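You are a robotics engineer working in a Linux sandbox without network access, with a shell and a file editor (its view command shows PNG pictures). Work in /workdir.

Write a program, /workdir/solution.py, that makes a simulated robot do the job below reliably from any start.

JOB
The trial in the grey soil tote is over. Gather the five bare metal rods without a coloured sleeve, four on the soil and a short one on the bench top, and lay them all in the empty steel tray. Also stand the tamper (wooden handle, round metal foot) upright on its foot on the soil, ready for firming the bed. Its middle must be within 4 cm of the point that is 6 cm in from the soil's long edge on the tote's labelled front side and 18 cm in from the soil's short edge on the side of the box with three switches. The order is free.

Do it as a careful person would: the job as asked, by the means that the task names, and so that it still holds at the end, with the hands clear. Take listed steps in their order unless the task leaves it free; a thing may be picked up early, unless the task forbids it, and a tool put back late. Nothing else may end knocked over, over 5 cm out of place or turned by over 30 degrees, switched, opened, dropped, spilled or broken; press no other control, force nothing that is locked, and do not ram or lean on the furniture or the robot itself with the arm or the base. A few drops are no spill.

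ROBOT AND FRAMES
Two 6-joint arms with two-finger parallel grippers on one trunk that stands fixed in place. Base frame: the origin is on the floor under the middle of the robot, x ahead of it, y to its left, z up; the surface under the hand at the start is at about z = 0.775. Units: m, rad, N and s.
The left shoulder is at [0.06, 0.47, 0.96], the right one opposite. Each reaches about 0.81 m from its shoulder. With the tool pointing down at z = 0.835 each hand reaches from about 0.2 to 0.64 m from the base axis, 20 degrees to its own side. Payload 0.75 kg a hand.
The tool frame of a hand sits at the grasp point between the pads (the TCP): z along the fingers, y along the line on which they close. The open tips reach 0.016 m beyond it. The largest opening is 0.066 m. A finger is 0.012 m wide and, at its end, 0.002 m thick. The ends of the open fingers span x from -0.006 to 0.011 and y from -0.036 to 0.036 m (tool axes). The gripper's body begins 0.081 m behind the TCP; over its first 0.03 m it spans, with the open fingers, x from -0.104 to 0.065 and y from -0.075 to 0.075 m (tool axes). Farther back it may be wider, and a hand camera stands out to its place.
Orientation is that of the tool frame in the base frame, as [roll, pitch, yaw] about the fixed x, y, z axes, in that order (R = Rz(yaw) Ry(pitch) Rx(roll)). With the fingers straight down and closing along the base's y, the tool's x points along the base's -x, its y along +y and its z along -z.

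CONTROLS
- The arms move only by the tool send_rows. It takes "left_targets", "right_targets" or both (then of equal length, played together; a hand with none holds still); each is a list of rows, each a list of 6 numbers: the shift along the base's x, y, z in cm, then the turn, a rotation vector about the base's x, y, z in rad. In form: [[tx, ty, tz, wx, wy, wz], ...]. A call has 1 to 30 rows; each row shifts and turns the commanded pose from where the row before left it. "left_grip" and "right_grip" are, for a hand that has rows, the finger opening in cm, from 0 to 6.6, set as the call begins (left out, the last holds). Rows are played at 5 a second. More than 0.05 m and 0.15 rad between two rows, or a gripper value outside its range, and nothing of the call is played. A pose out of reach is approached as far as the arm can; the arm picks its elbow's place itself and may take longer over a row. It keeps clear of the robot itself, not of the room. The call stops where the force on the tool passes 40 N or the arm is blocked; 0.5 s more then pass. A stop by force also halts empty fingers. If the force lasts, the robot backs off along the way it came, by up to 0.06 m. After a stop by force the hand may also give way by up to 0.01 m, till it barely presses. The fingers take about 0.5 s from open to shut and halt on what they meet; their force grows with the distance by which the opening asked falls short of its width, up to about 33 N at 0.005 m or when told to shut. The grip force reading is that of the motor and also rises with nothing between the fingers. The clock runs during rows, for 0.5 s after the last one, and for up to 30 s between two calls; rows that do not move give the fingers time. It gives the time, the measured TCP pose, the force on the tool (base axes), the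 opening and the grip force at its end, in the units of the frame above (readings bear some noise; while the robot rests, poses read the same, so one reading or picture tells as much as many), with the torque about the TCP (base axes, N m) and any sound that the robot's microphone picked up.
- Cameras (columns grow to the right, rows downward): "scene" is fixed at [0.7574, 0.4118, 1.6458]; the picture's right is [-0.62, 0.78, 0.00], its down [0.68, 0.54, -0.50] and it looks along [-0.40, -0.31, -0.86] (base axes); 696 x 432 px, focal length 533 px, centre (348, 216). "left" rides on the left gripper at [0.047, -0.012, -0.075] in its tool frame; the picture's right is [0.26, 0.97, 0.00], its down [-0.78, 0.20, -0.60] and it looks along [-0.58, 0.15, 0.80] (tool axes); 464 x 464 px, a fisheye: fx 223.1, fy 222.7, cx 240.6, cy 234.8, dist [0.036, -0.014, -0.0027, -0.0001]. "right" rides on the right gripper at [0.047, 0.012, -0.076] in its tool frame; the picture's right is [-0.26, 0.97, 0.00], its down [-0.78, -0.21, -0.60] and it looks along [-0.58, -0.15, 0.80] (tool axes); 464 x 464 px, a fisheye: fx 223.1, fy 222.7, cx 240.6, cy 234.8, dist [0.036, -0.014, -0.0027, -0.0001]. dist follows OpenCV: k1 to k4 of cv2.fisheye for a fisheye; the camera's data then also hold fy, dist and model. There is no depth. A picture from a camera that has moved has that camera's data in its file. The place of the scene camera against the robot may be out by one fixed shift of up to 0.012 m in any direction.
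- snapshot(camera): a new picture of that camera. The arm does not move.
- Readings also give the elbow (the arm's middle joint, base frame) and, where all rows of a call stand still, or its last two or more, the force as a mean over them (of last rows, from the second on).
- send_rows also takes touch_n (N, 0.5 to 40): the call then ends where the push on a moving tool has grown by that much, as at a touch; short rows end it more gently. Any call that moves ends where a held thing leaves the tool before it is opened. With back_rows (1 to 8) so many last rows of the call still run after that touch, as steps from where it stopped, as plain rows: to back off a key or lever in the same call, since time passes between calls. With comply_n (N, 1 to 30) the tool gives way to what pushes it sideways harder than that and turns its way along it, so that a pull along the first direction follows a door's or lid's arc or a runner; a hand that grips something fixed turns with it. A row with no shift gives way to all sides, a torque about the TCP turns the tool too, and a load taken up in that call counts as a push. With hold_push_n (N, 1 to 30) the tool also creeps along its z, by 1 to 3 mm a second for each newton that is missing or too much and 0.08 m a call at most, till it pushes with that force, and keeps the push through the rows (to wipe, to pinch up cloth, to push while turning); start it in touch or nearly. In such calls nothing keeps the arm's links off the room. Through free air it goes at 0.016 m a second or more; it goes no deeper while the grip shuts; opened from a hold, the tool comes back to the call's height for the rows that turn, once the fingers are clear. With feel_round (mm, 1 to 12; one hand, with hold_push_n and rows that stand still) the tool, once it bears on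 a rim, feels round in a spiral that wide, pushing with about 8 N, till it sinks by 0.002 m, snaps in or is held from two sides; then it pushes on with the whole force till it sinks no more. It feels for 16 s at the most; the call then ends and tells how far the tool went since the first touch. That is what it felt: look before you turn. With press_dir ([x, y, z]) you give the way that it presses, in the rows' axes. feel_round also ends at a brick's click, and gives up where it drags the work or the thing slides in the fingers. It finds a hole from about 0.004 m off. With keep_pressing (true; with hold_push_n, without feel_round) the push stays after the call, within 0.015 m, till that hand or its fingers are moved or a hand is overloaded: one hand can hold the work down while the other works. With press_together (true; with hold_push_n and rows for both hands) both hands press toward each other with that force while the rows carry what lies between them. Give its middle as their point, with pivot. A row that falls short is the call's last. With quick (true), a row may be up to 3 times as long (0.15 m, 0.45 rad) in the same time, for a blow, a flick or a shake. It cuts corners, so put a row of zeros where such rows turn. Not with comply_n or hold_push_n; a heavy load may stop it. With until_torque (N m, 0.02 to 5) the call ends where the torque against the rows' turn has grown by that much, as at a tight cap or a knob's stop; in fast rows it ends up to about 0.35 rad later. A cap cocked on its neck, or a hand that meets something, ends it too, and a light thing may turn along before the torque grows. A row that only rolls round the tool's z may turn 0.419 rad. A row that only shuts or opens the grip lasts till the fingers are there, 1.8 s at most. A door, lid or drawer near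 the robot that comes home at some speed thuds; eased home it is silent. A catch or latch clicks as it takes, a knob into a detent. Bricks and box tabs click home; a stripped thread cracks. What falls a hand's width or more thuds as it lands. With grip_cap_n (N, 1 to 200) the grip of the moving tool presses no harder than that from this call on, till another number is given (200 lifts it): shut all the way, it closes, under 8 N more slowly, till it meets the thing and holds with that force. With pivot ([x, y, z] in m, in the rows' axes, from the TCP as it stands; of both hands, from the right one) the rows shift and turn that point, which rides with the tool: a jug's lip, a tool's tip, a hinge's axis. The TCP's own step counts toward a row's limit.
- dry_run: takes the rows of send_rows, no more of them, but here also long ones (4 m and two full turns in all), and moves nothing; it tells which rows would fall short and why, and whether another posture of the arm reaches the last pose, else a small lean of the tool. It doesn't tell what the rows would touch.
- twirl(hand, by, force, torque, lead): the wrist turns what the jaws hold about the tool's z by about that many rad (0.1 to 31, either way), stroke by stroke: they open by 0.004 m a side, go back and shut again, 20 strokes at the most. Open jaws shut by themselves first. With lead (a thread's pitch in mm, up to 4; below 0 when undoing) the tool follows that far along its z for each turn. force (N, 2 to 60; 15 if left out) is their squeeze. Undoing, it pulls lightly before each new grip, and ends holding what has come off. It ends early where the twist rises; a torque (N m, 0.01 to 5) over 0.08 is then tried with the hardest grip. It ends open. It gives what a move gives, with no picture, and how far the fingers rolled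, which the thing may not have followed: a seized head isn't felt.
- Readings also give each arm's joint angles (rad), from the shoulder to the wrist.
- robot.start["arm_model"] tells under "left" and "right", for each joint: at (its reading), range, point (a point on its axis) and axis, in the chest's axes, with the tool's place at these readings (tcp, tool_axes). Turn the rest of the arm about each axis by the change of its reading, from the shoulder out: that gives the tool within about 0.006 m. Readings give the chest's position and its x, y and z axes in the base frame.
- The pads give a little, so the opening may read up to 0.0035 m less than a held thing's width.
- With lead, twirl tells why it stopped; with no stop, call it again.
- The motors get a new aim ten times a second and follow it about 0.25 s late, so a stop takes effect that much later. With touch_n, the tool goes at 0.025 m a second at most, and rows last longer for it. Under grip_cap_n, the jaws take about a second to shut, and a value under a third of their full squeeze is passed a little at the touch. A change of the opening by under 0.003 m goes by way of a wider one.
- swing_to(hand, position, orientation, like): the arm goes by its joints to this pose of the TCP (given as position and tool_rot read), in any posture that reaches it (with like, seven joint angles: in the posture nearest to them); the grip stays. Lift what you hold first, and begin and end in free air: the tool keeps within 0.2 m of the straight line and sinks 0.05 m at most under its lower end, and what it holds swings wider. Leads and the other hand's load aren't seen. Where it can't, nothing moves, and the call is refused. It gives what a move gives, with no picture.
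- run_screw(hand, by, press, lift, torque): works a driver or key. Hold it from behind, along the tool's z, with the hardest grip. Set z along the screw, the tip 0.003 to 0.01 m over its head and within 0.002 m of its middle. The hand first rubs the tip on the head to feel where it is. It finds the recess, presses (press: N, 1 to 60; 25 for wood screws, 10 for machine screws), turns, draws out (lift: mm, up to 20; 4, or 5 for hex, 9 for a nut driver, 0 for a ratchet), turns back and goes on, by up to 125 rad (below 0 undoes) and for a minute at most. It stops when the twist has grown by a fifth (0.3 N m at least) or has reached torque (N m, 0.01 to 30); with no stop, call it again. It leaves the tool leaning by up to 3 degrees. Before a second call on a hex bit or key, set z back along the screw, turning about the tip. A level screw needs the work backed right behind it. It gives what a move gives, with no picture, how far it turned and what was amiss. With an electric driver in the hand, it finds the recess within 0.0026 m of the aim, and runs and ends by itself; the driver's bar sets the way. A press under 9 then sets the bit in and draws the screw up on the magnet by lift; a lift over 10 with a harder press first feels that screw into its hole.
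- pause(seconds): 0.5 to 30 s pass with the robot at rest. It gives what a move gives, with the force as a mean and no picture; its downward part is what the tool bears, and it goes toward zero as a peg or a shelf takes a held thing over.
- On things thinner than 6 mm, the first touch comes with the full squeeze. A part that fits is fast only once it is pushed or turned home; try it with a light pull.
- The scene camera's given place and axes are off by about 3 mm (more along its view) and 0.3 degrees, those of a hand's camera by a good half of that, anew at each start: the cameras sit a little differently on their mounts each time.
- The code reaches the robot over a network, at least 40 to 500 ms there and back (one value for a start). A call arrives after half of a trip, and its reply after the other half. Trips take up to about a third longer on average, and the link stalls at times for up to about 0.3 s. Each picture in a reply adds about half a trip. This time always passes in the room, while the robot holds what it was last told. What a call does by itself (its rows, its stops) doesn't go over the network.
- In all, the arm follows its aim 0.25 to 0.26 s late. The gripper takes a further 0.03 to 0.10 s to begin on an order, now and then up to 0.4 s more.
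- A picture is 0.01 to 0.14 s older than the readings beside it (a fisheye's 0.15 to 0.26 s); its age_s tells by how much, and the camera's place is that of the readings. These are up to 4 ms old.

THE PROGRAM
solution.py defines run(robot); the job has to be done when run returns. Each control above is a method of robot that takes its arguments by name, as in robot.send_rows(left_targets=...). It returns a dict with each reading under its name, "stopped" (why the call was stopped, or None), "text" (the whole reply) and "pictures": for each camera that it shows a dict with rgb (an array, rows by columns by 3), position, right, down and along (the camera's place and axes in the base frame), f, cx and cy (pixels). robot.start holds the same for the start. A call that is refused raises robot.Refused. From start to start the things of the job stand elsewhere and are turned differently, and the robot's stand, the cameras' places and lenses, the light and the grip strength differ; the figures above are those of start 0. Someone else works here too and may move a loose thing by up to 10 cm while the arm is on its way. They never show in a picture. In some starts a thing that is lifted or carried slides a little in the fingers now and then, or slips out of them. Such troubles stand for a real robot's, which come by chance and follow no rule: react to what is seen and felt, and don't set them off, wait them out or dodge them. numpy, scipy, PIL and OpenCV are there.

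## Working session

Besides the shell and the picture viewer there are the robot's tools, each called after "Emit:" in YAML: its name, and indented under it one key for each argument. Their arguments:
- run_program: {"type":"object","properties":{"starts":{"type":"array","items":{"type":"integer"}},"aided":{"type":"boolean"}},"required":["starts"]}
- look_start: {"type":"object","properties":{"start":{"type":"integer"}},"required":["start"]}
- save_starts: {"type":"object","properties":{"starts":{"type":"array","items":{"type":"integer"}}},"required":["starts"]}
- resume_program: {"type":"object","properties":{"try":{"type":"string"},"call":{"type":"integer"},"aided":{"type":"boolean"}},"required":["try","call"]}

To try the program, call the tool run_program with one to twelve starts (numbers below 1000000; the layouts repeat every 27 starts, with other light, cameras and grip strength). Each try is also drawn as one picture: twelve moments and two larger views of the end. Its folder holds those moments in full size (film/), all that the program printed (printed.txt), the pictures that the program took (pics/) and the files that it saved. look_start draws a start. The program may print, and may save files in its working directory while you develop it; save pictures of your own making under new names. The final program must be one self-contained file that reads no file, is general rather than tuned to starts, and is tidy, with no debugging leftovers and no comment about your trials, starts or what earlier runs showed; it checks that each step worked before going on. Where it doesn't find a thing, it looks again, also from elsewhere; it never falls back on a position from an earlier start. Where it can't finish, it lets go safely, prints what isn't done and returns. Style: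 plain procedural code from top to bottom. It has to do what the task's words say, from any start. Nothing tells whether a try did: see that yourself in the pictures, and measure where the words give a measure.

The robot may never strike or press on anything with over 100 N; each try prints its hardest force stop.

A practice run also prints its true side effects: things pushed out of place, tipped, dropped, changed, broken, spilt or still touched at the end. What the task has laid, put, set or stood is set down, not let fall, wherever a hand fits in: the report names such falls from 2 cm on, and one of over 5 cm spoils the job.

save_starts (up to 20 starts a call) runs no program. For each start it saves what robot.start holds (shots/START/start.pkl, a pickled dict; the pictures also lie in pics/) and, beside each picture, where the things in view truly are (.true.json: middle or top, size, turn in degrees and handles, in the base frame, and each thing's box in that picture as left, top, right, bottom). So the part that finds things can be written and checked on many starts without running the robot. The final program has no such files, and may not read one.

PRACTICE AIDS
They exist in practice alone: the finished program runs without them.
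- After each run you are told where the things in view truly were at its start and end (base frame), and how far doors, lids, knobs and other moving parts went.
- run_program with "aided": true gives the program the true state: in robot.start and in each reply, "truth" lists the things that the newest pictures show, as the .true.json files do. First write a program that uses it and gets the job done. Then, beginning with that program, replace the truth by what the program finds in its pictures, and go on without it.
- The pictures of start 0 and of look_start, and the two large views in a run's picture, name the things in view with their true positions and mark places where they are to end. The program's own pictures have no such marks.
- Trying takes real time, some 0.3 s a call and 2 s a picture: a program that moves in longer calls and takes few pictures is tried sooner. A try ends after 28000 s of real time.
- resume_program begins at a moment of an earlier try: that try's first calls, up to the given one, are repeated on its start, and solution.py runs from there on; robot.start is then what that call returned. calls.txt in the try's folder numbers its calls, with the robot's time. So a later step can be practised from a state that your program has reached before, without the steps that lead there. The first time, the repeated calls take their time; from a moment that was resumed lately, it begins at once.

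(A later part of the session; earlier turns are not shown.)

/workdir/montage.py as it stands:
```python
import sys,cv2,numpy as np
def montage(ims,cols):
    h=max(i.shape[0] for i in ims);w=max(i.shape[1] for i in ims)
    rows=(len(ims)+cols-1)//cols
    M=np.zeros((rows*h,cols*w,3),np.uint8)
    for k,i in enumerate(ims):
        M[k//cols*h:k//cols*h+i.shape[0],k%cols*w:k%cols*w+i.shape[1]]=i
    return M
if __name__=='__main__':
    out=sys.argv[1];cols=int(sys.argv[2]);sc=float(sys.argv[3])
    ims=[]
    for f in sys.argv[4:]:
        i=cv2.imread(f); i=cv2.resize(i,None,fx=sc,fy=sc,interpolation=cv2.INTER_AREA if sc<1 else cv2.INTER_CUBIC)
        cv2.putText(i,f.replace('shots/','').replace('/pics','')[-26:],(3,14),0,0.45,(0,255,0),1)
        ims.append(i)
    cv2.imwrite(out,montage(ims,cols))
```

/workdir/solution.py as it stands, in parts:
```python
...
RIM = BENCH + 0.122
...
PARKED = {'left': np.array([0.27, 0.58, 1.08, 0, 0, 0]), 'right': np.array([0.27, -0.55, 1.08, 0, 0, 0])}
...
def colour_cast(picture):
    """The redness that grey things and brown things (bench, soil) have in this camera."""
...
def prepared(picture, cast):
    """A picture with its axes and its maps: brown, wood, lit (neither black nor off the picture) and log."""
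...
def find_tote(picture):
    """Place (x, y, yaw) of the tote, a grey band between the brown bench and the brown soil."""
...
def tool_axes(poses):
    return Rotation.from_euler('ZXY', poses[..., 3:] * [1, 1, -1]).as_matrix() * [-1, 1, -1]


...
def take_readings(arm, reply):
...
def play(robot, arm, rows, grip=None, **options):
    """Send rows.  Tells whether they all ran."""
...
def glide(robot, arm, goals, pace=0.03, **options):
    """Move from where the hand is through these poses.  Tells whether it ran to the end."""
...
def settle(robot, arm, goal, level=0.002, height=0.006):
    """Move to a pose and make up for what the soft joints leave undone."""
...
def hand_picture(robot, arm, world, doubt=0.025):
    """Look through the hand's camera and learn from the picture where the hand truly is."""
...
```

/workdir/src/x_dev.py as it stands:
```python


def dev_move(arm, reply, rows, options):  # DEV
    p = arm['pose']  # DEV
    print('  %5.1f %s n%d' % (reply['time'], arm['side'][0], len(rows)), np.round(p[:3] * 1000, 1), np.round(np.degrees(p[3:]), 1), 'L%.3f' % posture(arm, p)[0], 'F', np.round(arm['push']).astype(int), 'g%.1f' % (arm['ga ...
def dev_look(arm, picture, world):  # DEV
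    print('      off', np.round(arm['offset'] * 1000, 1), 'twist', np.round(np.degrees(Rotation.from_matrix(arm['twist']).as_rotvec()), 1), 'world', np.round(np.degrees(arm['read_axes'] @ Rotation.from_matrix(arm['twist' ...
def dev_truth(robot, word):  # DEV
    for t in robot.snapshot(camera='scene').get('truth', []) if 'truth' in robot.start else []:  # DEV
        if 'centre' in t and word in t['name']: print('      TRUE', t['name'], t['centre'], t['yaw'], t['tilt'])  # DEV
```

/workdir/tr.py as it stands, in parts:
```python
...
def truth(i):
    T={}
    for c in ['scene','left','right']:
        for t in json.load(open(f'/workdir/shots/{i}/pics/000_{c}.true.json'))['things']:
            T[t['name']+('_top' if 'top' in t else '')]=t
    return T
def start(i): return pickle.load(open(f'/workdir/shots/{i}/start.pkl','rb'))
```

View /workdir/runs/006_start2/film.png

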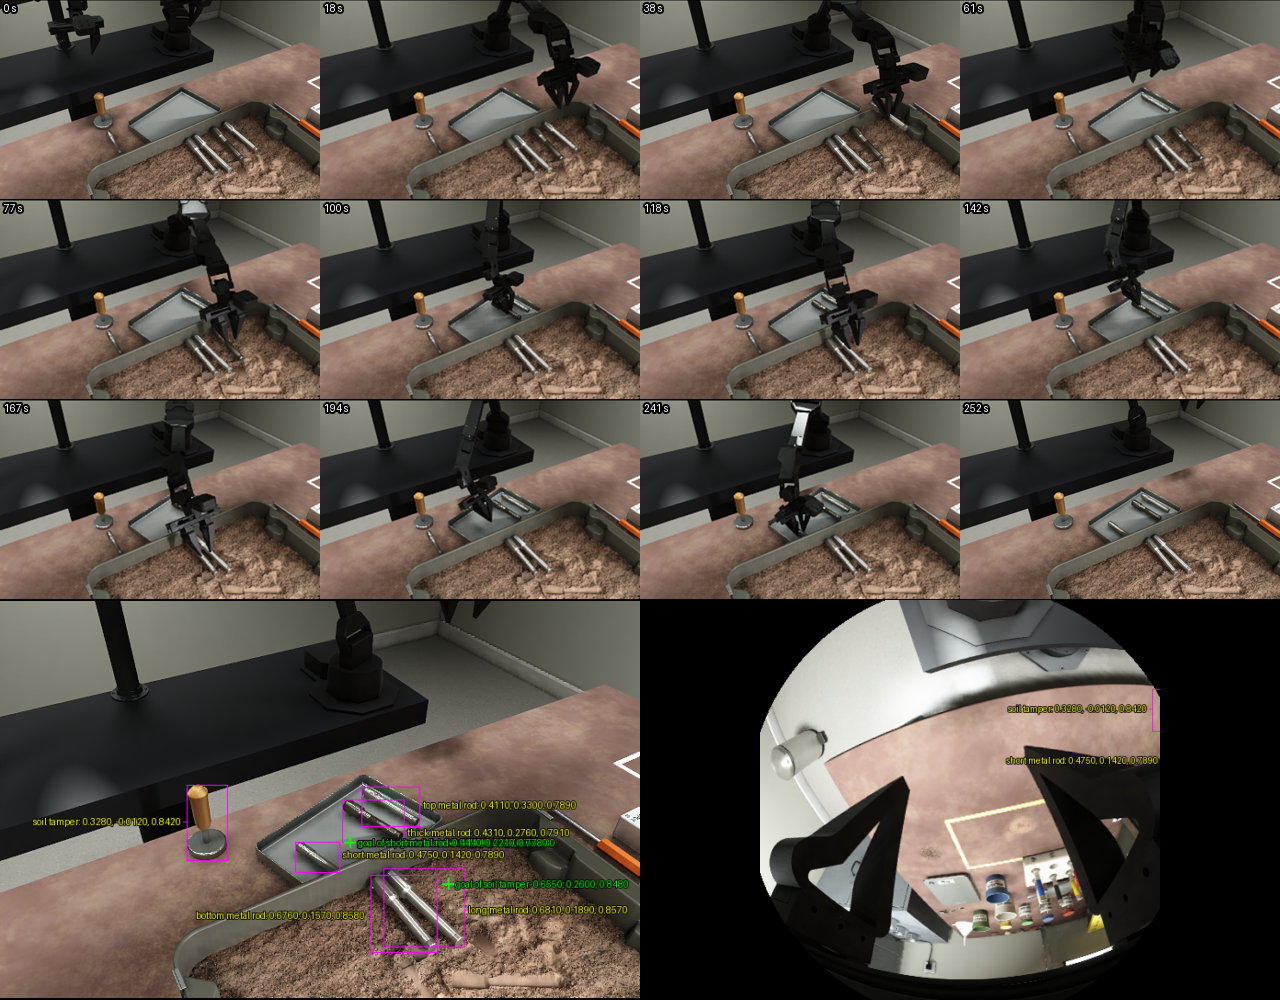

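```bash
cd /workdir && R=runs/006_start2/pics; python3 montage.py v/a.png 3 1.0 $R/022_left.png $R/056_left.png $R/090_left.png $R/128_left.png $R/026_left.png $R/076_left.png; ls runs/006_start2/film; python3 -c "
from PIL import Image
im=Image.open('runs/006_start2/film/'+sorted(__import__('os').listdir('runs/006_start2/film'))[6]); print(im.size)"
```

```text
00_0s.png
01_18s.png
02_38s.png
03_61s.png
04_77s.png
05_100s.png
06_118s.png
07_142s.png
08_167s.png
09_194s.png
10_241s.png
11_252s.png
(640, 400)
```

View /workdir/v/a.png

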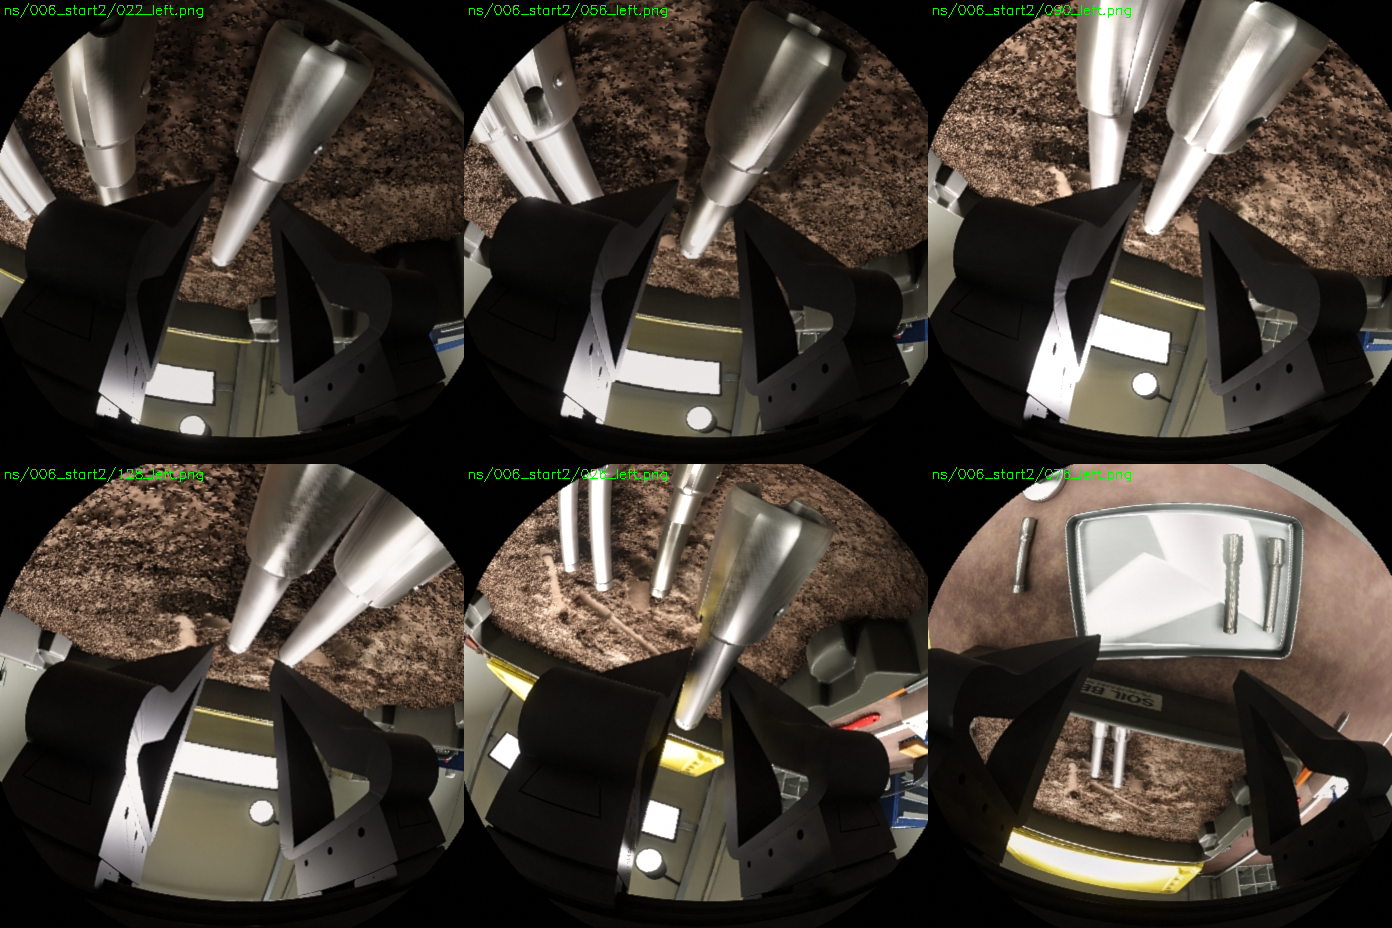

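```bash
cd /workdir && python3 -c "
from tr import *
import numpy as np
for i in range(27):
    t=truth(i)
    t={x['name']:x for x in t} if isinstance(t,list) else t
    def g(n):
        return t[n].get('centre') if n in t else None
    print(i, g('bottom metal rod'), g('short metal rod'), g('soil tamper'), g('steel tray'), t.get('steel tray',{}).get('yaw'))
"; cat tr.py; python3 -c "
import pickle
s=pickle.load(open('/workdir/shots/0/start.pkl','rb'))
import pprint; pprint.pprint(s['arm_model']['left'])"
```

```text
0 [0.626, 0.108, 0.857] [0.394, -0.067, 0.785] [0.266, -0.117, 0.842] [0.35, 0.157, 0.787] -70.0
1 [0.626, 0.157, 0.857] [0.394, -0.017, 0.785] [0.363, -0.1, 0.842] [0.363, 0.257, 0.787] -169.0
2 [0.676, 0.158, 0.857] [0.444, -0.017, 0.785] [0.328, -0.012, 0.842] [0.444, 0.221, 0.787] 106.0
3 [0.676, 0.157, 0.857] [0.444, -0.017, 0.785] [0.331, -0.06, 0.842] [0.395, 0.267, 0.787] 19.0
4 [0.626, 0.107, 0.857] [0.394, -0.067, 0.785] [0.261, -0.104, 0.842] [0.355, 0.115, 0.787] 10.0
5 [0.626, 0.107, 0.857] [0.394, -0.067, 0.785] [0.264, -0.116, 0.842] [0.327, 0.199, 0.787] -85.0
6 [0.676, 0.158, 0.857] [0.444, -0.017, 0.785] [0.304, -0.095, 0.842] [0.39, 0.246, 0.787] 170.0
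7 [0.626, 0.158, 0.857] [0.394, -0.017, 0.785] [0.276, -0.104, 0.842] [0.416, 0.216, 0.787] 95.0
8 [0.626, 0.107, 0.857] [0.394, -0.067, 0.785] [0.305, -0.183, 0.842] [0.406, 0.184, 0.787] -96.0
9 [0.626, 0.158, 0.857] [0.394, -0.017, 0.785] [0.303, -0.141, 0.842] [0.37, 0.229, 0.787] -75.0
10 [0.626, 0.107, 0.857] [0.394, -0.064, 0.785] [0.374, -0.17, 0.842] [0.343, 0.174, 0.787] -7.0
11 [0.626, 0.107, 0.857] [0.394, -0.067, 0.785] [0.39, -0.13, 0.842] [0.325, 0.285, 0.787] 101.0
12 [0.626, 0.108, 0.857] [0.394, -0.067, 0.785] [0.397, -0.137, 0.842] [0.379, 0.192, 0.787] 92.0
13 [0.626, 0.108, 0.857] [0.394, -0.067, 0.785] [0.356, 0.018, 0.843] [0.366, 0.283, 0.787] -58.0
14 [0.626, 0.108, 0.857] [0.394, -0.067, 0.785] [0.245, -0.073, 0.842] [0.389, 0.187, 0.787] -175.0
15 [0.626, 0.158, 0.857] [0.394, -0.017, 0.785] [0.268, -0.061, 0.842] [0.345, 0.185, 0.787] 112.0
16 [0.626, 0.107, 0.857] [0.394, -0.067, 0.785] [0.245, -0.101, 0.842] [0.371, 0.259, 0.787] -90.0
17 [0.626, 0.158, 0.857] [0.394, -0.017, 0.785] [0.378, -0.091, 0.842] [0.387, 0.256, 0.787] -106.0
18 [0.626, 0.108, 0.857] [0.394, -0.067, 0.785] [0.251, -0.141, 0.842] [0.323, 0.252, 0.787] -103.0
19 [0.626, 0.158, 0.857] [0.394, -0.017, 0.785] [0.352, -0.085, 0.842] [0.368, 0.167, 0.787] 29.0
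20 [0.676, 0.157, 0.857] [0.444, -0.017, 0.785] [0.334, -0.131, 0.842] [0.392, 0.271, 0.787] -162.0
21 [0.626, 0.157, 0.857] [0.394, -0.017, 0.785] [0.241, -0.024, 0.842] [0.347, 0.215, 0.787] 92.0
22 [0.626, 0.107, 0.857] [0.394, -0.067, 0.785] [0.272, -0.057, 0.842] [0.363, 0.213, 0.787] -81.0
23 [0.626, 0.157, 0.857] [0.394, -0.017, 0.785] [0.393, 0.058, 0.842] [0.328, 0.272, 0.787] -82.0
24 [0.676, 0.157, 0.857] [0.444, -0.017, 0.785] [0.392, -0.154, 0.842] [0.406, 0.18, 0.787] 12.0
25 [0.626, 0.107, 0.857] [0.394, -0.067, 0.785] [0.27, -0.118, 0.842] [0.364, 0.158, 0.787] 84.0
26 [0.626, 0.107, 0.857] [0.394, -0.067, 0.785] [0.351, -0.16, 0.842] [0.387, 0.183, 0.787] 113.0
import json,pickle
def truth(i):
    T={}
    for c in ['scene','left','right']:
        for t in json.load(open(f'/workdir/shots/{i}/pics/000_{c}.true.json'))['things']:
            T[t['name']+('_top' if 'top' in t else '')]=t
    return T
def start(i): return pickle.load(open(f'/workdir/shots/{i}/start.pkl','rb'))
{'at': [0.85451, -0.02566, 0.0, 1.2781, -0.00017, 1.89839, 0.85277],
 'axis': [[0.0, 0.0, -1.0],
          [0.7542, 0.6566, 0.0],
          [0.0, 0.0, 0.0],
          [0.7542, 0.6566, 0.0],
          [-0.6236, 0.7163, -0.313],
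          [0.7542, 0.6567, 0.0002],
          [0.0059, -0.0071, 1.0]],
 'point': [[0.06, 0.47, -0.048],
           [0.06, 0.47, 0.0],
           [0.06, 0.47, 0.0],
           [0.094, 0.4309, 0.3014],
           [0.2188, 0.2876, 0.364],
           [0.2811, 0.216, 0.3953],
           [0.2805, 0.2167, 0.2906]],
 'range': [[-3.05433, 3.05433],
           [-1.81514, 1.22173],
           [0.0, 0.0],
           [0.03491, 3.10669],
           [-3.05433, 3.05433],
           [-1.8326, 2.19911],
           [-3.05433, 3.05433]],
 'slides': [False, False, False, False, False, False, False],
 'tcp': [0.28, 0.2174, 0.1956],
 'tool_axes': [[-1.0, 0.0008, 0.0051],
               [0.0009, 1.0, 0.0071],
               [-0.0051, 0.0071, -1.0]]}
```

```bash
cd /workdir && python3 -c "
import cv2,numpy as np
R='runs/006_start2/film/'
ims=[]
for f,b in (('01_18s.png',(400,30,600,230)),('06_118s.png',(380,110,580,310)),('08_167s.png',(290,140,490,340)),('07_142s.png',(230,50,430,250)),('09_194s.png',(220,60,420,260)),('00_0s.png',(60,0,260,200))):
    im=cv2.imread(R+f)[b[1]:b[3],b[0]:b[2]].astype(np.float32)/255
    ims.append(cv2.resize((im**0.5*255).astype(np.uint8),None,fx=2.3,fy=2.3,interpolation=cv2.INTER_CUBIC))
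cv2.imwrite('v/a.png',np.vstack([np.hstack(ims[:3]),np.hstack(ims[3:])]))"
```

```text
(no output)
```

View /workdir/v/a.png

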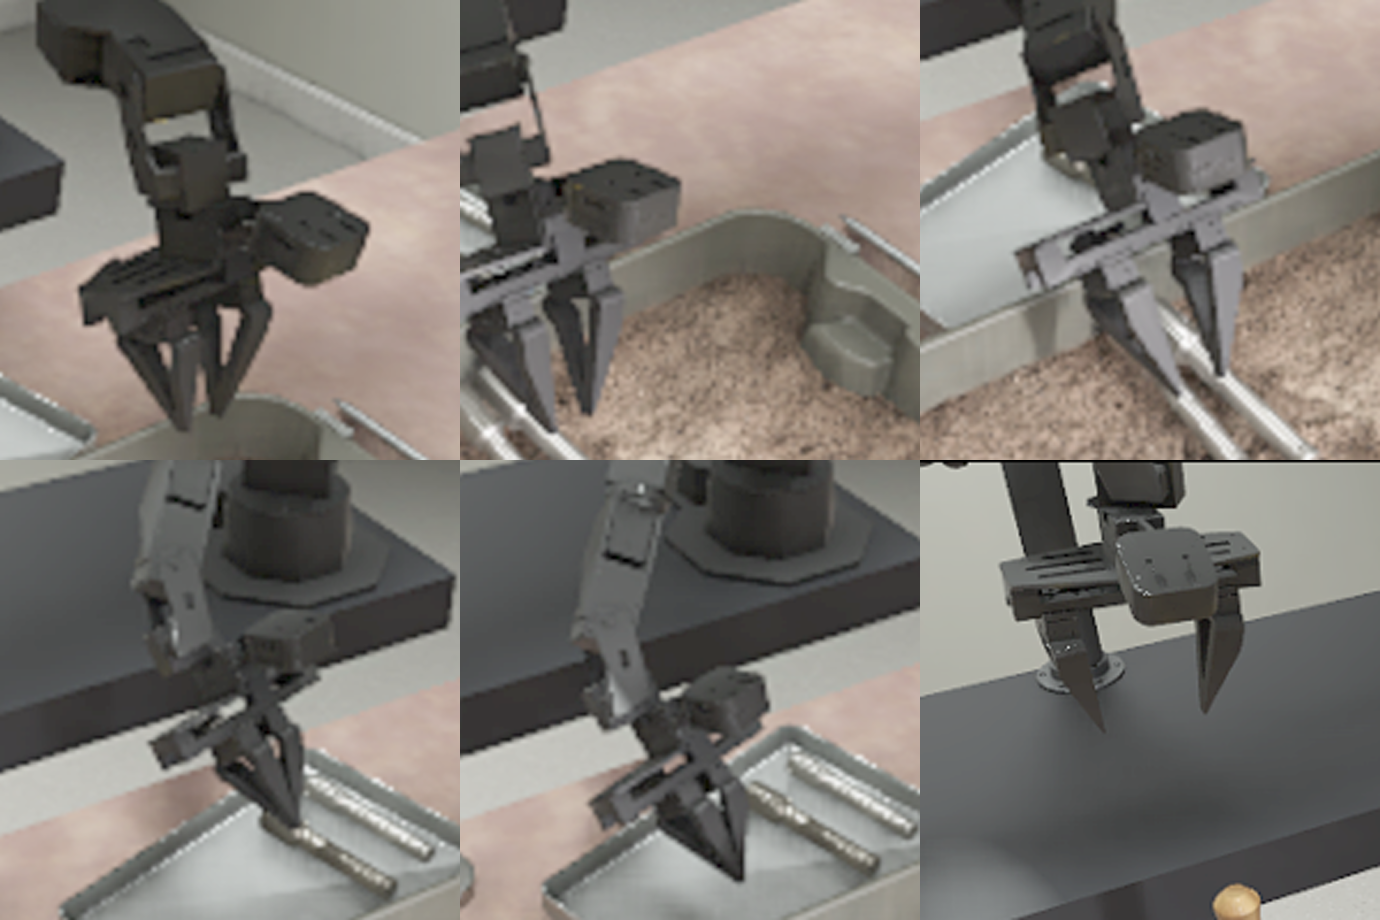

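```bash
cd /workdir && mkdir -p exp && cp src/h_job.py exp/mech_job.py && cat > exp/probe_job.py <<'EOF'


def run(robot):
    np.set_printoptions(suppress=True, linewidth=250)
    arms = {}
    for side in ('left', 'right'):
        arms[side] = dict(side=side, offset=np.zeros(3), twist=np.eye(3), located=False, cast=colour_cast(robot.start['pictures'][side]))
        take_readings(arms[side], robot.start)
    for side in ('right', 'left'):
        glide(robot, arms[side], [PARKED[side]], pace=0.04)
    raw = robot.snapshot(camera='scene')['pictures']['scene']
    scene = prepared(raw, colour_cast(raw))
    tote = find_tote(scene)[0]
    world = dict(scene=scene, tote=tote)
    arm = arms['left']
    rim = tote[0] - 0.196
    y = tote[1] + 0.205
    print('tote', tote)
    for yaw, p, ds in ((0, 0.7, (0.05, 0.06, 0.07, 0.08, 0.09, 0.10, 0.11)), (0, 1.0, (0.06, 0.07, 0.08, 0.09, 0.10, 0.11, 0.12, 0.13)), (-np.pi, -0.8, (0.05, 0.065, 0.08, 0.095, 0.11, 0.125))):
        glide(robot, arm, [np.r_[arm['pose'][:2], 1.0, arm['pose'][3:]], np.array([rim + 0.06, y, 1.0, yaw, 0, p])], grip=0.02)
        hand_picture(robot, arm, world)
        for d in ds:
            settle(robot, arm, np.array([rim + d, y, 0.945, yaw, 0, p]))
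            hand_picture(robot, arm, world, 0.012)
            for k in range(4):
                z = arm['pose'][2]
                play(robot, arm, [[0.0] * 6] * 12, hold_push_n=3, press_dir=[0, 0, -1])
                if z - arm['pose'][2] < 0.01: break
            P = arm['pose']
            print('PROBE', yaw, p, d, 'z %.4f' % P[2], 'inner', np.round(1000 * (np.array([rim + 0.004, P[1], RIM]) - P[:3]) @ tool_axes(P), 1), 'outer', np.round(1000 * (np.array([rim - 0.004, P[1], RIM]) - P[:3]) @ tool_axes(P), 1))
            glide(robot, arm, [np.array([rim + d, y, 0.955, yaw, 0, p])])
    glide(robot, arm, [np.r_[arm['pose'][:2], 1.0, arm['pose'][3:]], PARKED['left']], pace=0.04)
EOF
cat src/[a-g]_*.py exp/probe_job.py src/x_dev.py > solution.py
```

```text
(no output)
```

Emit:
run_program:
  starts: [0]
  aided: true

```text
start 0: the program ran to its end; ended at 347 s after 165 calls; force stops 1, the hardest at 40 N; side effects: none; picture: runs/007_start0/film.png
truly, at the start (base frame, m): top metal rod middle [0.622, 0.256, 0.856], turned -87.0 degrees; steel tray top [0.35, 0.157, 0.778], turned -70.0 degrees; thick metal rod middle [0.625, 0.201, 0.857], turned -92.0 degrees; long metal rod middle [0.63, 0.14, 0.858], turned -86.0 degrees; bottom metal rod middle [0.626, 0.108, 0.857], turned -91.0 degrees; short metal rod middle [0.394, -0.067, 0.785], turned -90.0 degrees; soil tamper middle [0.266, -0.117, 0.842], turned 110.0 degrees; near soil patch top [0.605, 0.21, 0.848], turned -90.0 degrees; steel tray middle [0.35, 0.157, 0.787], turned -70.0 degrees
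truly, at the end (base frame, m): top metal rod middle [0.622, 0.254, 0.856], turned -86.0 degrees; steel tray top [0.35, 0.157, 0.778], turned -70.0 degrees; thick metal rod middle [0.625, 0.201, 0.857], turned -92.0 degrees; long metal rod middle [0.63, 0.14, 0.858], turned -86.0 degrees; bottom metal rod middle [0.626, 0.108, 0.857], turned -91.0 degrees; short metal rod middle [0.394, -0.067, 0.785], turned -90.0 degrees; soil tamper middle [0.266, -0.117, 0.842], turned 110.0 degrees; near soil patch top [0.605, 0.21, 0.848], turned -90.0 degrees
truly, parts that move: high spot switch turns from -18 (shut) to 18 (open) degrees: 18 at the start, 18 to 18 on the way, 18 at the end; light bar switch turns from -18 (shut) to 18 (open) degrees: 18 at the start, 18 to 18 on the way, 18 at the end
.4 946.4] [-179.8   -0.1  -45.9] L0.484 F [ 6 -1  1] g19.9 0.0   
      reg 66 78 [ 1.5 -0.5  0.5] [0.1 0.3 0. ]
      off [2.7 2.3 0.4] twist [ 0.6 -0.6 -1.5] world [-0.7  0.6  1.4]
  303.6 l n12 [641.3 299.6 932.1] [-180.     0.   -46.4] L0.477 F [ 3 -2  7] g19.9 0.0 {'hold_push_n': 3, 'press_dir': [0, 0, -1]}  
  306.6 l n12 [641.4 299.7 899.5] [-180.1   -0.   -46.5] L0.471 F [ 3 -2  6] g19.9 0.0 {'hold_push_n': 3, 'press_dir': [0, 0, -1]}  
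  309.6 l n12 [642.6 299.8 868.8] [-180.2   -0.   -47.2] L0.466 F [1 0 9] g19.9 0.1 {'hold_push_n': 3, 'press_dir': [0, 0, -1]}  
  312.6 l n12 [642.7 299.7 868.6] [-180.2    0.   -47.1] L0.466 F [0 1 9] g19.9 0.1 {'hold_push_n': 3, 'press_dir': [0, 0, -1]}  
PROBE -3.141592653589793 -0.8 0.095 z 0.8686 inner [-41.5   0.4 -86.3] outer [-46.9   0.4 -92.2]
  313.9 l n4 [636.7 300.  916.3] [-180.    -1.1  -42.4] L0.481 F [-1  0 -9] g19.9 0.1   
  315.1 l n3 [656.8 301.4 947. ] [-180.1    0.2  -45.9] L0.495 F [-3  0 -8] g19.9 0.0   
      reg 66 70 [ 0.2 -0.   0.1] [ 0.1  0.  -0.1]
      off [2.9 2.3 0.5] twist [ 0.5 -0.6 -1.4] world [-0.6  0.6  1.3]
  320.6 l n12 [660.4 301.6 939.7] [-180.     0.9  -48.6] L0.489 F [ 2 -2  6] g19.9 0.1 {'hold_push_n': 3, 'press_dir': [0, 0, -1]}  
PROBE -3.141592653589793 -0.8 0.11 z 0.9397 inner [-104.2   -0.8  -53.6] outer [-109.5   -0.8  -59.6]
  321.6 l n2 [654.5 302.1 939.9] [-179.9   -0.3  -44.6] L0.495 F [-12   6  -5] g19.9 0.0   
  322.6 l n2 [670.8 296.3 956.1] [-180.5    0.4  -46.5] L0.510 F [-20   7  -1] g19.9 0.1   
  323.5 l n2 [672.  299.1 944.1] [-180.    -0.2  -45.8] L0.510 F [-10   4   4] g19.9 0.1   
      reg 56 66 [ 0.4 -0.   0.2] [-0.  0. -0.]
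      off [3.2 2.2 0.7] twist [ 0.5 -0.7 -1.4] world [-0.7  0.7  1.3]
  328.9 l n12 [674.5 299.1 925. ] [-180.    -0.   -46.2] L0.506 F [ 3 -2  6] g19.9 0.1 {'hold_push_n': 3, 'press_dir': [0, 0, -1]}  
  331.9 l n12 [674.8 300.  889.1] [-179.7    0.   -46.4] L0.500 F [ 3 -2  6] g19.9 0.0 {'hold_push_n': 3, 'press_dir': [0, 0, -1]}  
  334.9 l n12 [674.5 299.1 886.8] [-179.8   -0.4  -46.7] L0.499 F [-6  1 12] g19.9 0.0 {'hold_push_n': 3, 'press_dir': [0, 0, -1]}  
PROBE -3.141592653589793 -0.8 0.125 z 0.8868 inner [-77.   -0.5 -96.7] outer [ -82.5   -0.5 -102.6]
  336.2 l n4 [670.3 301.5 917.4] [-180.    -0.3  -42.7] L0.510 F [ -1   1 -10] g19.9 0.0   
  342.8 l n50 [ 438.9  464.4 1072.2] [-71.7  -1.  -21.4] L0.505 F [20 -4  4] g19.9 0.0   
  347.4 l n50 [ 277.6  579.7 1111.1] [ 0.2  0.3 -4.7] L0.433 F [12  5  8] g19.9 0.2
```

```bash
cd /workdir && grep -E "PROBE|tote|hold_push|stopped" runs/007_start0/printed.txt | cut -c1-150 | sed "s/{'hold_push_n': 3, 'press_dir': \[0, 0, -1\]}/HP/"; grep -B3 -A3 stopped runs/007_start0/printed.txt | cut -c1-400
```

```text
tote [0.74325 0.09475 0.0025 ]
   21.8 l n12 [599.  299.9 927.2] [-0.1  0.2 40.2] L0.457 F [3 0 8] g19.9 0.1 HP  
   24.7 l n12 [598.8 300.1 914.9] [-0.1  0.2 40.2] L0.454 F [ 2 -1  6] g19.9 0.2 HP  
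   27.7 l n12 [598.8 300.1 898. ] [-0.   0.2 40.2] L0.450 F [ 3 -2  6] g19.9 0.2 HP  
   30.7 l n12 [600.6 299.6 882.1] [-0.  -0.  40.9] L0.447 F [0 1 8] g19.8 0.1 HP  
PROBE 0 0.7 0.05 z 0.8821 inner [ 27.5  -0.  -43.5] outer [ 33.6  -0.  -48.8]
   38.1 l n12 [611.3 298.6 940.2] [ 0.1 -1.  42.4] L0.465 F [ 3 -1  7] g19.9 0.1 HP  
PROBE 0 0.7 0.06 z 0.9402 inner [73.5  0.8 -8.6] outer [ 79.4   0.8 -14. ]
   46.0 l n12 [620.3 300.7 930.8] [ 0.5 -0.2 41. ] L0.475 F [ 3 -2  6] g19.9 0.1 HP  
   49.0 l n12 [620.8 300.4 911.8] [ 0.6 -0.2 41. ] L0.471 F [ 3 -3  6] g19.9 0.0 HP  
   52.0 l n12 [620.9 300.7 889.7] [ 0.7 -0.1 41. ] L0.467 F [ 4 -1  7] g19.9 0.0 HP  
   55.0 l n12 [621.5 300.2 857.5] [ 0.6 -0.2 41.4] L0.462 F [ 0 -2  9] g19.9 0.0 HP  
PROBE 0 0.7 0.07 z 0.8575 inner [ 26.5   0.6 -76. ] outer [ 32.5   0.7 -81.3]
   64.7 l n12 [625.2 299.9 928.5] [-0.2 -0.7 41.8] L0.477 F [ 3 -2  7] g19.9 0.1 HP  
   67.7 l n12 [625.1 299.6 916.4] [-0.3 -0.7 41.8] L0.474 F [ 3 -1  7] g19.9 0.0 HP  
   70.6 l n12 [625.1 300.2 890.3] [-0.2 -0.7 41.8] L0.469 F [ 3 -2  7] g19.9 0.0 HP  
   73.6 l n12 [625.8 300.2 863. ] [-0.2 -0.8 42.4] L0.464 F [-5  2 15] g19.9 0.2 HP  
PROBE 0 0.7 0.08 z 0.8630 inner [ 32.2  -0.8 -75.4] outer [ 38.1  -0.8 -80.8]
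   82.4 l n12 [639.3 299.6 935. ] [-0.3 -0.8 42.5] L0.490 F [ 4 -2  6] g19.9 0.0 HP  
   85.3 l n12 [639.3 300.3 920.5] [-0.1 -0.8 42.7] L0.486 F [ 3 -2  6] g19.9 0.0 HP  
   88.3 l n12 [639.1 300.4 898.3] [-0.1 -0.8 42.7] L0.481 F [ 4 -2  6] g19.9 0.1 HP  
   91.3 l n12 [640.4 300.1 884.7] [-0.1 -1.  43.2] L0.478 F [1 0 8] g19.9 0.0 HP  
PROBE 0 0.7 0.09 z 0.8847 inner [ 56.6  -0.4 -70. ] outer [ 62.4  -0.4 -75.5]
   99.8 l n12 [651.  299.3 939.3] [-0.  -0.5 42.5] L0.502 F [ 4 -2  6] g19.9 0.1 HP  
  102.8 l n12 [650.9 299.5 927.7] [-0.1 -0.5 42.6] L0.499 F [ 2 -1  6] g19.9 0.1 HP  
  105.8 l n12 [650.5 299.9 908.8] [-0.  -0.5 42.5] L0.495 F [ 0 -1  6] g19.9 0.1 HP  
  108.7 l n12 [652.4 299.6 881.8] [-0.1 -0.7 43.2] L0.490 F [ 1 -1 12] g19.9 0.0 HP  
PROBE 0 0.7 0.1 z 0.8818 inner [ 63.3  -0.4 -80.3] outer [ 69.2  -0.4 -85.8]
  116.3 l n12 [660.1 297.8 934.7] [-0.1 -1.  42.1] L0.510 F [ 7 -3  5] g19.9 0.1 HP  
PROBE 0 0.7 0.11 z 0.9347 inner [106.    0.5 -45.1] outer [112.    0.5 -50.5]
  130.1 l n12 [611.7 297.3 914.8] [ 0.1 -0.4 57.9] L0.424 F [ 2 -2  5] g19.9 0.1 HP  
  133.1 l n12 [612.4 297.1 880.6] [ 0.  -0.6 58. ] L0.420 F [2 0 6] g19.9 0.0 HP  
  136.0 l n12 [613.4 297.2 879.9] [-0.  -0.6 58.7] L0.420 F [1 1 9] g19.8 0.0 HP  
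PROBE 0 1.0 0.06 z 0.8799 inner [ 17.7  -0.2 -62. ] outer [ 21.9  -0.2 -68.8]
  137.2 l n4 [611.3 302.  881.1] [ 0.5  0.5 56. ] L0.422 F [4 0 0] g19.9 0.1  stopped in row 3 (left hand): the force on the tool passed its limit at 
  144.7 l n12 [622.3 298.6 938.1] [-0.1 -1.1 59.6] L0.432 F [ 1 -1  4] g19.9 0.0 HP  
PROBE 0 1.0 0.07 z 0.9381 inner [ 71.4   0.7 -40.5] outer [ 75.4   0.7 -47.4]
  152.0 l n12 [632.  297.8 937.9] [-0.  -0.9 60.3] L0.439 F [ 3 -2  6] g19.9 0.0 HP  
PROBE 0 1.0 0.08 z 0.9379 inner [ 75.5   0.6 -50. ] outer [ 79.5   0.6 -56.9]
  161.9 l n12 [637.6 298.6 915.5] [-0.2 -0.2 58.2] L0.445 F [ 2 -1  5] g19.9 0.0 HP  
  164.8 l n12 [638.2 298.4 908.4] [-0.  -0.9 58.6] L0.443 F [0 1 6] g19.9 0.0 HP  
PROBE 0 1.0 0.09 z 0.9084 inner [ 55.1   0.1 -68.2] outer [ 59.3   0.1 -75.1]
  174.0 l n12 [647.8 300.2 926. ] [ 0.3 -0.6 58.8] L0.455 F [ 3 -1  5] g19.9 0.1 HP  
  177.0 l n12 [648.7 299.6 910.5] [ 0.2 -1.1 59.4] L0.452 F [1 1 7] g19.9 0.1 HP  
  180.0 l n12 [648.8 299.4 910.5] [ 0.2 -0.9 59.4] L0.452 F [-2  1  9] g19.9 0.1 HP  
PROBE 0 1.0 0.1 z 0.9105 inner [ 61.2   0.6 -77.2] outer [ 65.3   0.7 -84. ]
  187.1 l n12 [660.6 300.1 939.7] [ 0.5 -0.9 60.4] L0.466 F [ 2 -2  6] g19.9 0.1 HP  
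PROBE 0 1.0 0.11 z 0.9397 inner [ 91.1   1.6 -74.1] outer [ 95.    1.7 -81. ]
  196.1 l n12 [668.4 302.1 913. ] [ 0.5 -0.3 57.7] L0.474 F [ 2 -1  5] g19.9 0.0 HP  
  199.0 l n12 [668.7 301.3 875.1] [ 0.4 -0.3 57.6] L0.472 F [ 0 -1  4] g19.9 0.0 HP  
  202.0 l n12 [669.3 299.6 856. ] [ 0.1 -0.6 58. ] L0.471 F [-1  0 10] g19.8 0.0 HP  
  205.0 l n12 [669.1 299.5 853.6] [ 0.  -0.4 58.2] L0.470 F [-2  2 10] g19.9 0.3 HP  
PROBE 0 1.0 0.12 z 0.8536 inner [  25.2   -0.3 -123. ] outer [  29.4   -0.3 -129.8]
  214.4 l n12 [677.1 301.1 936.3] [ 0.4 -0.9 59.5] L0.482 F [ 3 -2  5] g19.9 0.2 HP  
PROBE 0 1.0 0.13 z 0.9363 inner [ 97.6   1.6 -88.6] outer [101.7   1.6 -95.5]
  246.2 l n12 [599.7 301.3 935.7] [-179.5    0.2  -47.4] L0.442 F [ 3 -2  6] g19.9 0.1 HP  
  249.2 l n12 [599.6 301.4 899.6] [-179.4    0.2  -47.6] L0.434 F [ 2 -2  6] g19.9 0.1 HP  
  252.1 l n12 [601.2 301.1 886.8] [-179.9   -0.1  -48.2] L0.432 F [0 0 9] g19.8 0.0 HP  
  255.1 l n12 [601.4 301.1 886.7] [-180.    -0.   -48.2] L0.432 F [ 4 -3  6] g19.8 0.0 HP  
PROBE -3.141592653589793 -0.8 0.05 z 0.8867 inner [-25.7   0.  -44.3] outer [-31.    0.  -50.3]
  266.0 l n12 [611.8 300.  929.8] [-179.8   -0.2  -46. ] L0.455 F [ 3 -2  6] g19.9 0.0 HP  
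  269.0 l n12 [611.2 300.3 895.1] [-179.7   -0.3  -45.9] L0.448 F [-1  0  6] g19.9 0.1 HP  
  271.9 l n12 [612.9 300.2 866.2] [-179.9   -0.2  -46.6] L0.443 F [ 0 -2  9] g19.8 0.0 HP  
  274.9 l n12 [613.  300.2 866.2] [-179.9   -0.2  -46.7] L0.443 F [1 0 9] g19.8 0.1 HP  
PROBE -3.141592653589793 -0.8 0.065 z 0.8662 inner [-19.8  -0.2 -66.1] outer [-25.3  -0.3 -71.9]
  285.0 l n12 [628.1 300.8 935. ] [-179.7    0.4  -47.2] L0.465 F [ 2 -2  6] g19.9 0.1 HP  
  287.9 l n12 [628.3 301.  906.4] [-179.6    0.4  -47.2] L0.460 F [ 2 -3  6] g19.9 0.1 HP  
  290.9 l n12 [628.6 301.5 869.6] [-179.5    0.4  -47.3] L0.454 F [ 2 -1  5] g19.9 0.1 HP  
  293.9 l n12 [628.8 301.3 867.6] [-179.8    0.4  -47.8] L0.453 F [-7  1 13] g19.9 0.1 HP  
PROBE -3.141592653589793 -0.8 0.08 z 0.8676 inner [-30.3  -0.1 -77.2] outer [-35.6  -0.1 -83.2]
  303.6 l n12 [641.3 299.6 932.1] [-180.     0.   -46.4] L0.477 F [ 3 -2  7] g19.9 0.0 HP  
  306.6 l n12 [641.4 299.7 899.5] [-180.1   -0.   -46.5] L0.471 F [ 3 -2  6] g19.9 0.0 HP  
  309.6 l n12 [642.6 299.8 868.8] [-180.2   -0.   -47.2] L0.466 F [1 0 9] g19.9 0.1 HP  
  312.6 l n12 [642.7 299.7 868.6] [-180.2    0.   -47.1] L0.466 F [0 1 9] g19.9 0.1 HP  
PROBE -3.141592653589793 -0.8 0.095 z 0.8686 inner [-41.5   0.4 -86.3] outer [-46.9   0.4 -92.2]
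  320.6 l n12 [660.4 301.6 939.7] [-180.     0.9  -48.6] L0.489 F [ 2 -2  6] g19.9 0.1 HP  
PROBE -3.141592653589793 -0.8 0.11 z 0.9397 inner [-104.2   -0.8  -53.6] outer [-109.5   -0.8  -59.6]
  328.9 l n12 [674.5 299.1 925. ] [-180.    -0.   -46.2] L0.506 F [ 3 -2  6] g19.9 0.1 HP  
  331.9 l n12 [674.8 300.  889.1] [-179.7    0.   -46.4] L0.500 F [ 3 -2  6] g19.9 0.0 HP  
  334.9 l n12 [674.5 299.1 886.8] [-179.8   -0.4  -46.7] L0.499 F [-6  1 12] g19.9 0.0 HP  
PROBE -3.141592653589793 -0.8 0.125 z 0.8868 inner [-77.   -0.5 -96.7] outer [ -82.5   -0.5 -102.6]
  133.1 l n12 [612.4 297.1 880.6] [ 0.  -0.6 58. ] L0.420 F [2 0 6] g19.9 0.0 {'hold_push_n': 3, 'press_dir': [0, 0, -1]}  
  136.0 l n12 [613.4 297.2 879.9] [-0.  -0.6 58.7] L0.420 F [1 1 9] g19.8 0.0 {'hold_push_n': 3, 'press_dir': [0, 0, -1]}  
PROBE 0 1.0 0.06 z 0.8799 inner [ 17.7  -0.2 -62. ] outer [ 21.9  -0.2 -68.8]
  137.2 l n4 [611.3 302.  881.1] [ 0.5  0.5 56. ] L0.422 F [4 0 0] g19.9 0.1  stopped in row 3 (left hand): the force on the tool passed its limit at 40 N (the readings are from after the stop); the commanded pose is now the measured one 
  138.7 l n5 [614.2 301.8 924.4] [ 0.   1.1 55.7] L0.432 F [ 0 -1 -9] g19.9 0.0   
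  139.9 l n3 [618.6 300.  945.4] [-0.1  0.  57. ] L0.436 F [ 0  0 -9] g19.9 0.1   
      reg 25 28 [ 0.3  0.1 -0.7] [ 0.1  0.2 -0. ]
```

```bash
cd /workdir && ls runs/006_start2/pics/*left.png | tail -8; R=runs/006_start2/pics; python3 montage.py v/a.png 2 1.5 $R/042_left.png $R/$(ls $R | grep left.png | tail -1) $R/029_left.png $R/064_left.png; cat $R/029_left.json; head -20 runs/006_start2/calls.txt | cut -c1-200
```

```text
runs/006_start2/pics/146_left.png
runs/006_start2/pics/149_left.png
runs/006_start2/pics/152_left.png
runs/006_start2/pics/158_left.png
runs/006_start2/pics/162_left.png
runs/006_start2/pics/165_left.png
runs/006_start2/pics/168_left.png
runs/006_start2/pics/175_left.png
{"position": [0.3487, 0.2803, 1.0275], "right": [-0.4666, 0.8822, 0.0628], "down": [0.3549, 0.1217, 0.927], "along": [0.8101, 0.4548, -0.3699], "f": 223.1, "cx": 240.6, "cy": 234.8, "fy": 222.7, "dist": [0.036, -0.014, -0.0027, -0.0001], "model": "fisheye", "age_s": 0.227}1 3.4 s send_rows
2 5.8 s send_rows
3 5.8 s snapshot
4 17.8 s send_rows
5 17.8 s snapshot
6 21.9 s send_rows
7 22.8 s send_rows
8 23.8 s send_rows
9 24.8 s send_rows
10 24.8 s snapshot
11 27.7 s send_rows
12 28.7 s send_rows
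13 29.7 s send_rows
14 30.6 s send_rows
15 31.6 s send_rows
16 33.7 s send_rows
17 33.8 s snapshot
18 35.0 s send_rows
19 37.2 s send_rows
20 38.3 s send_rows
```

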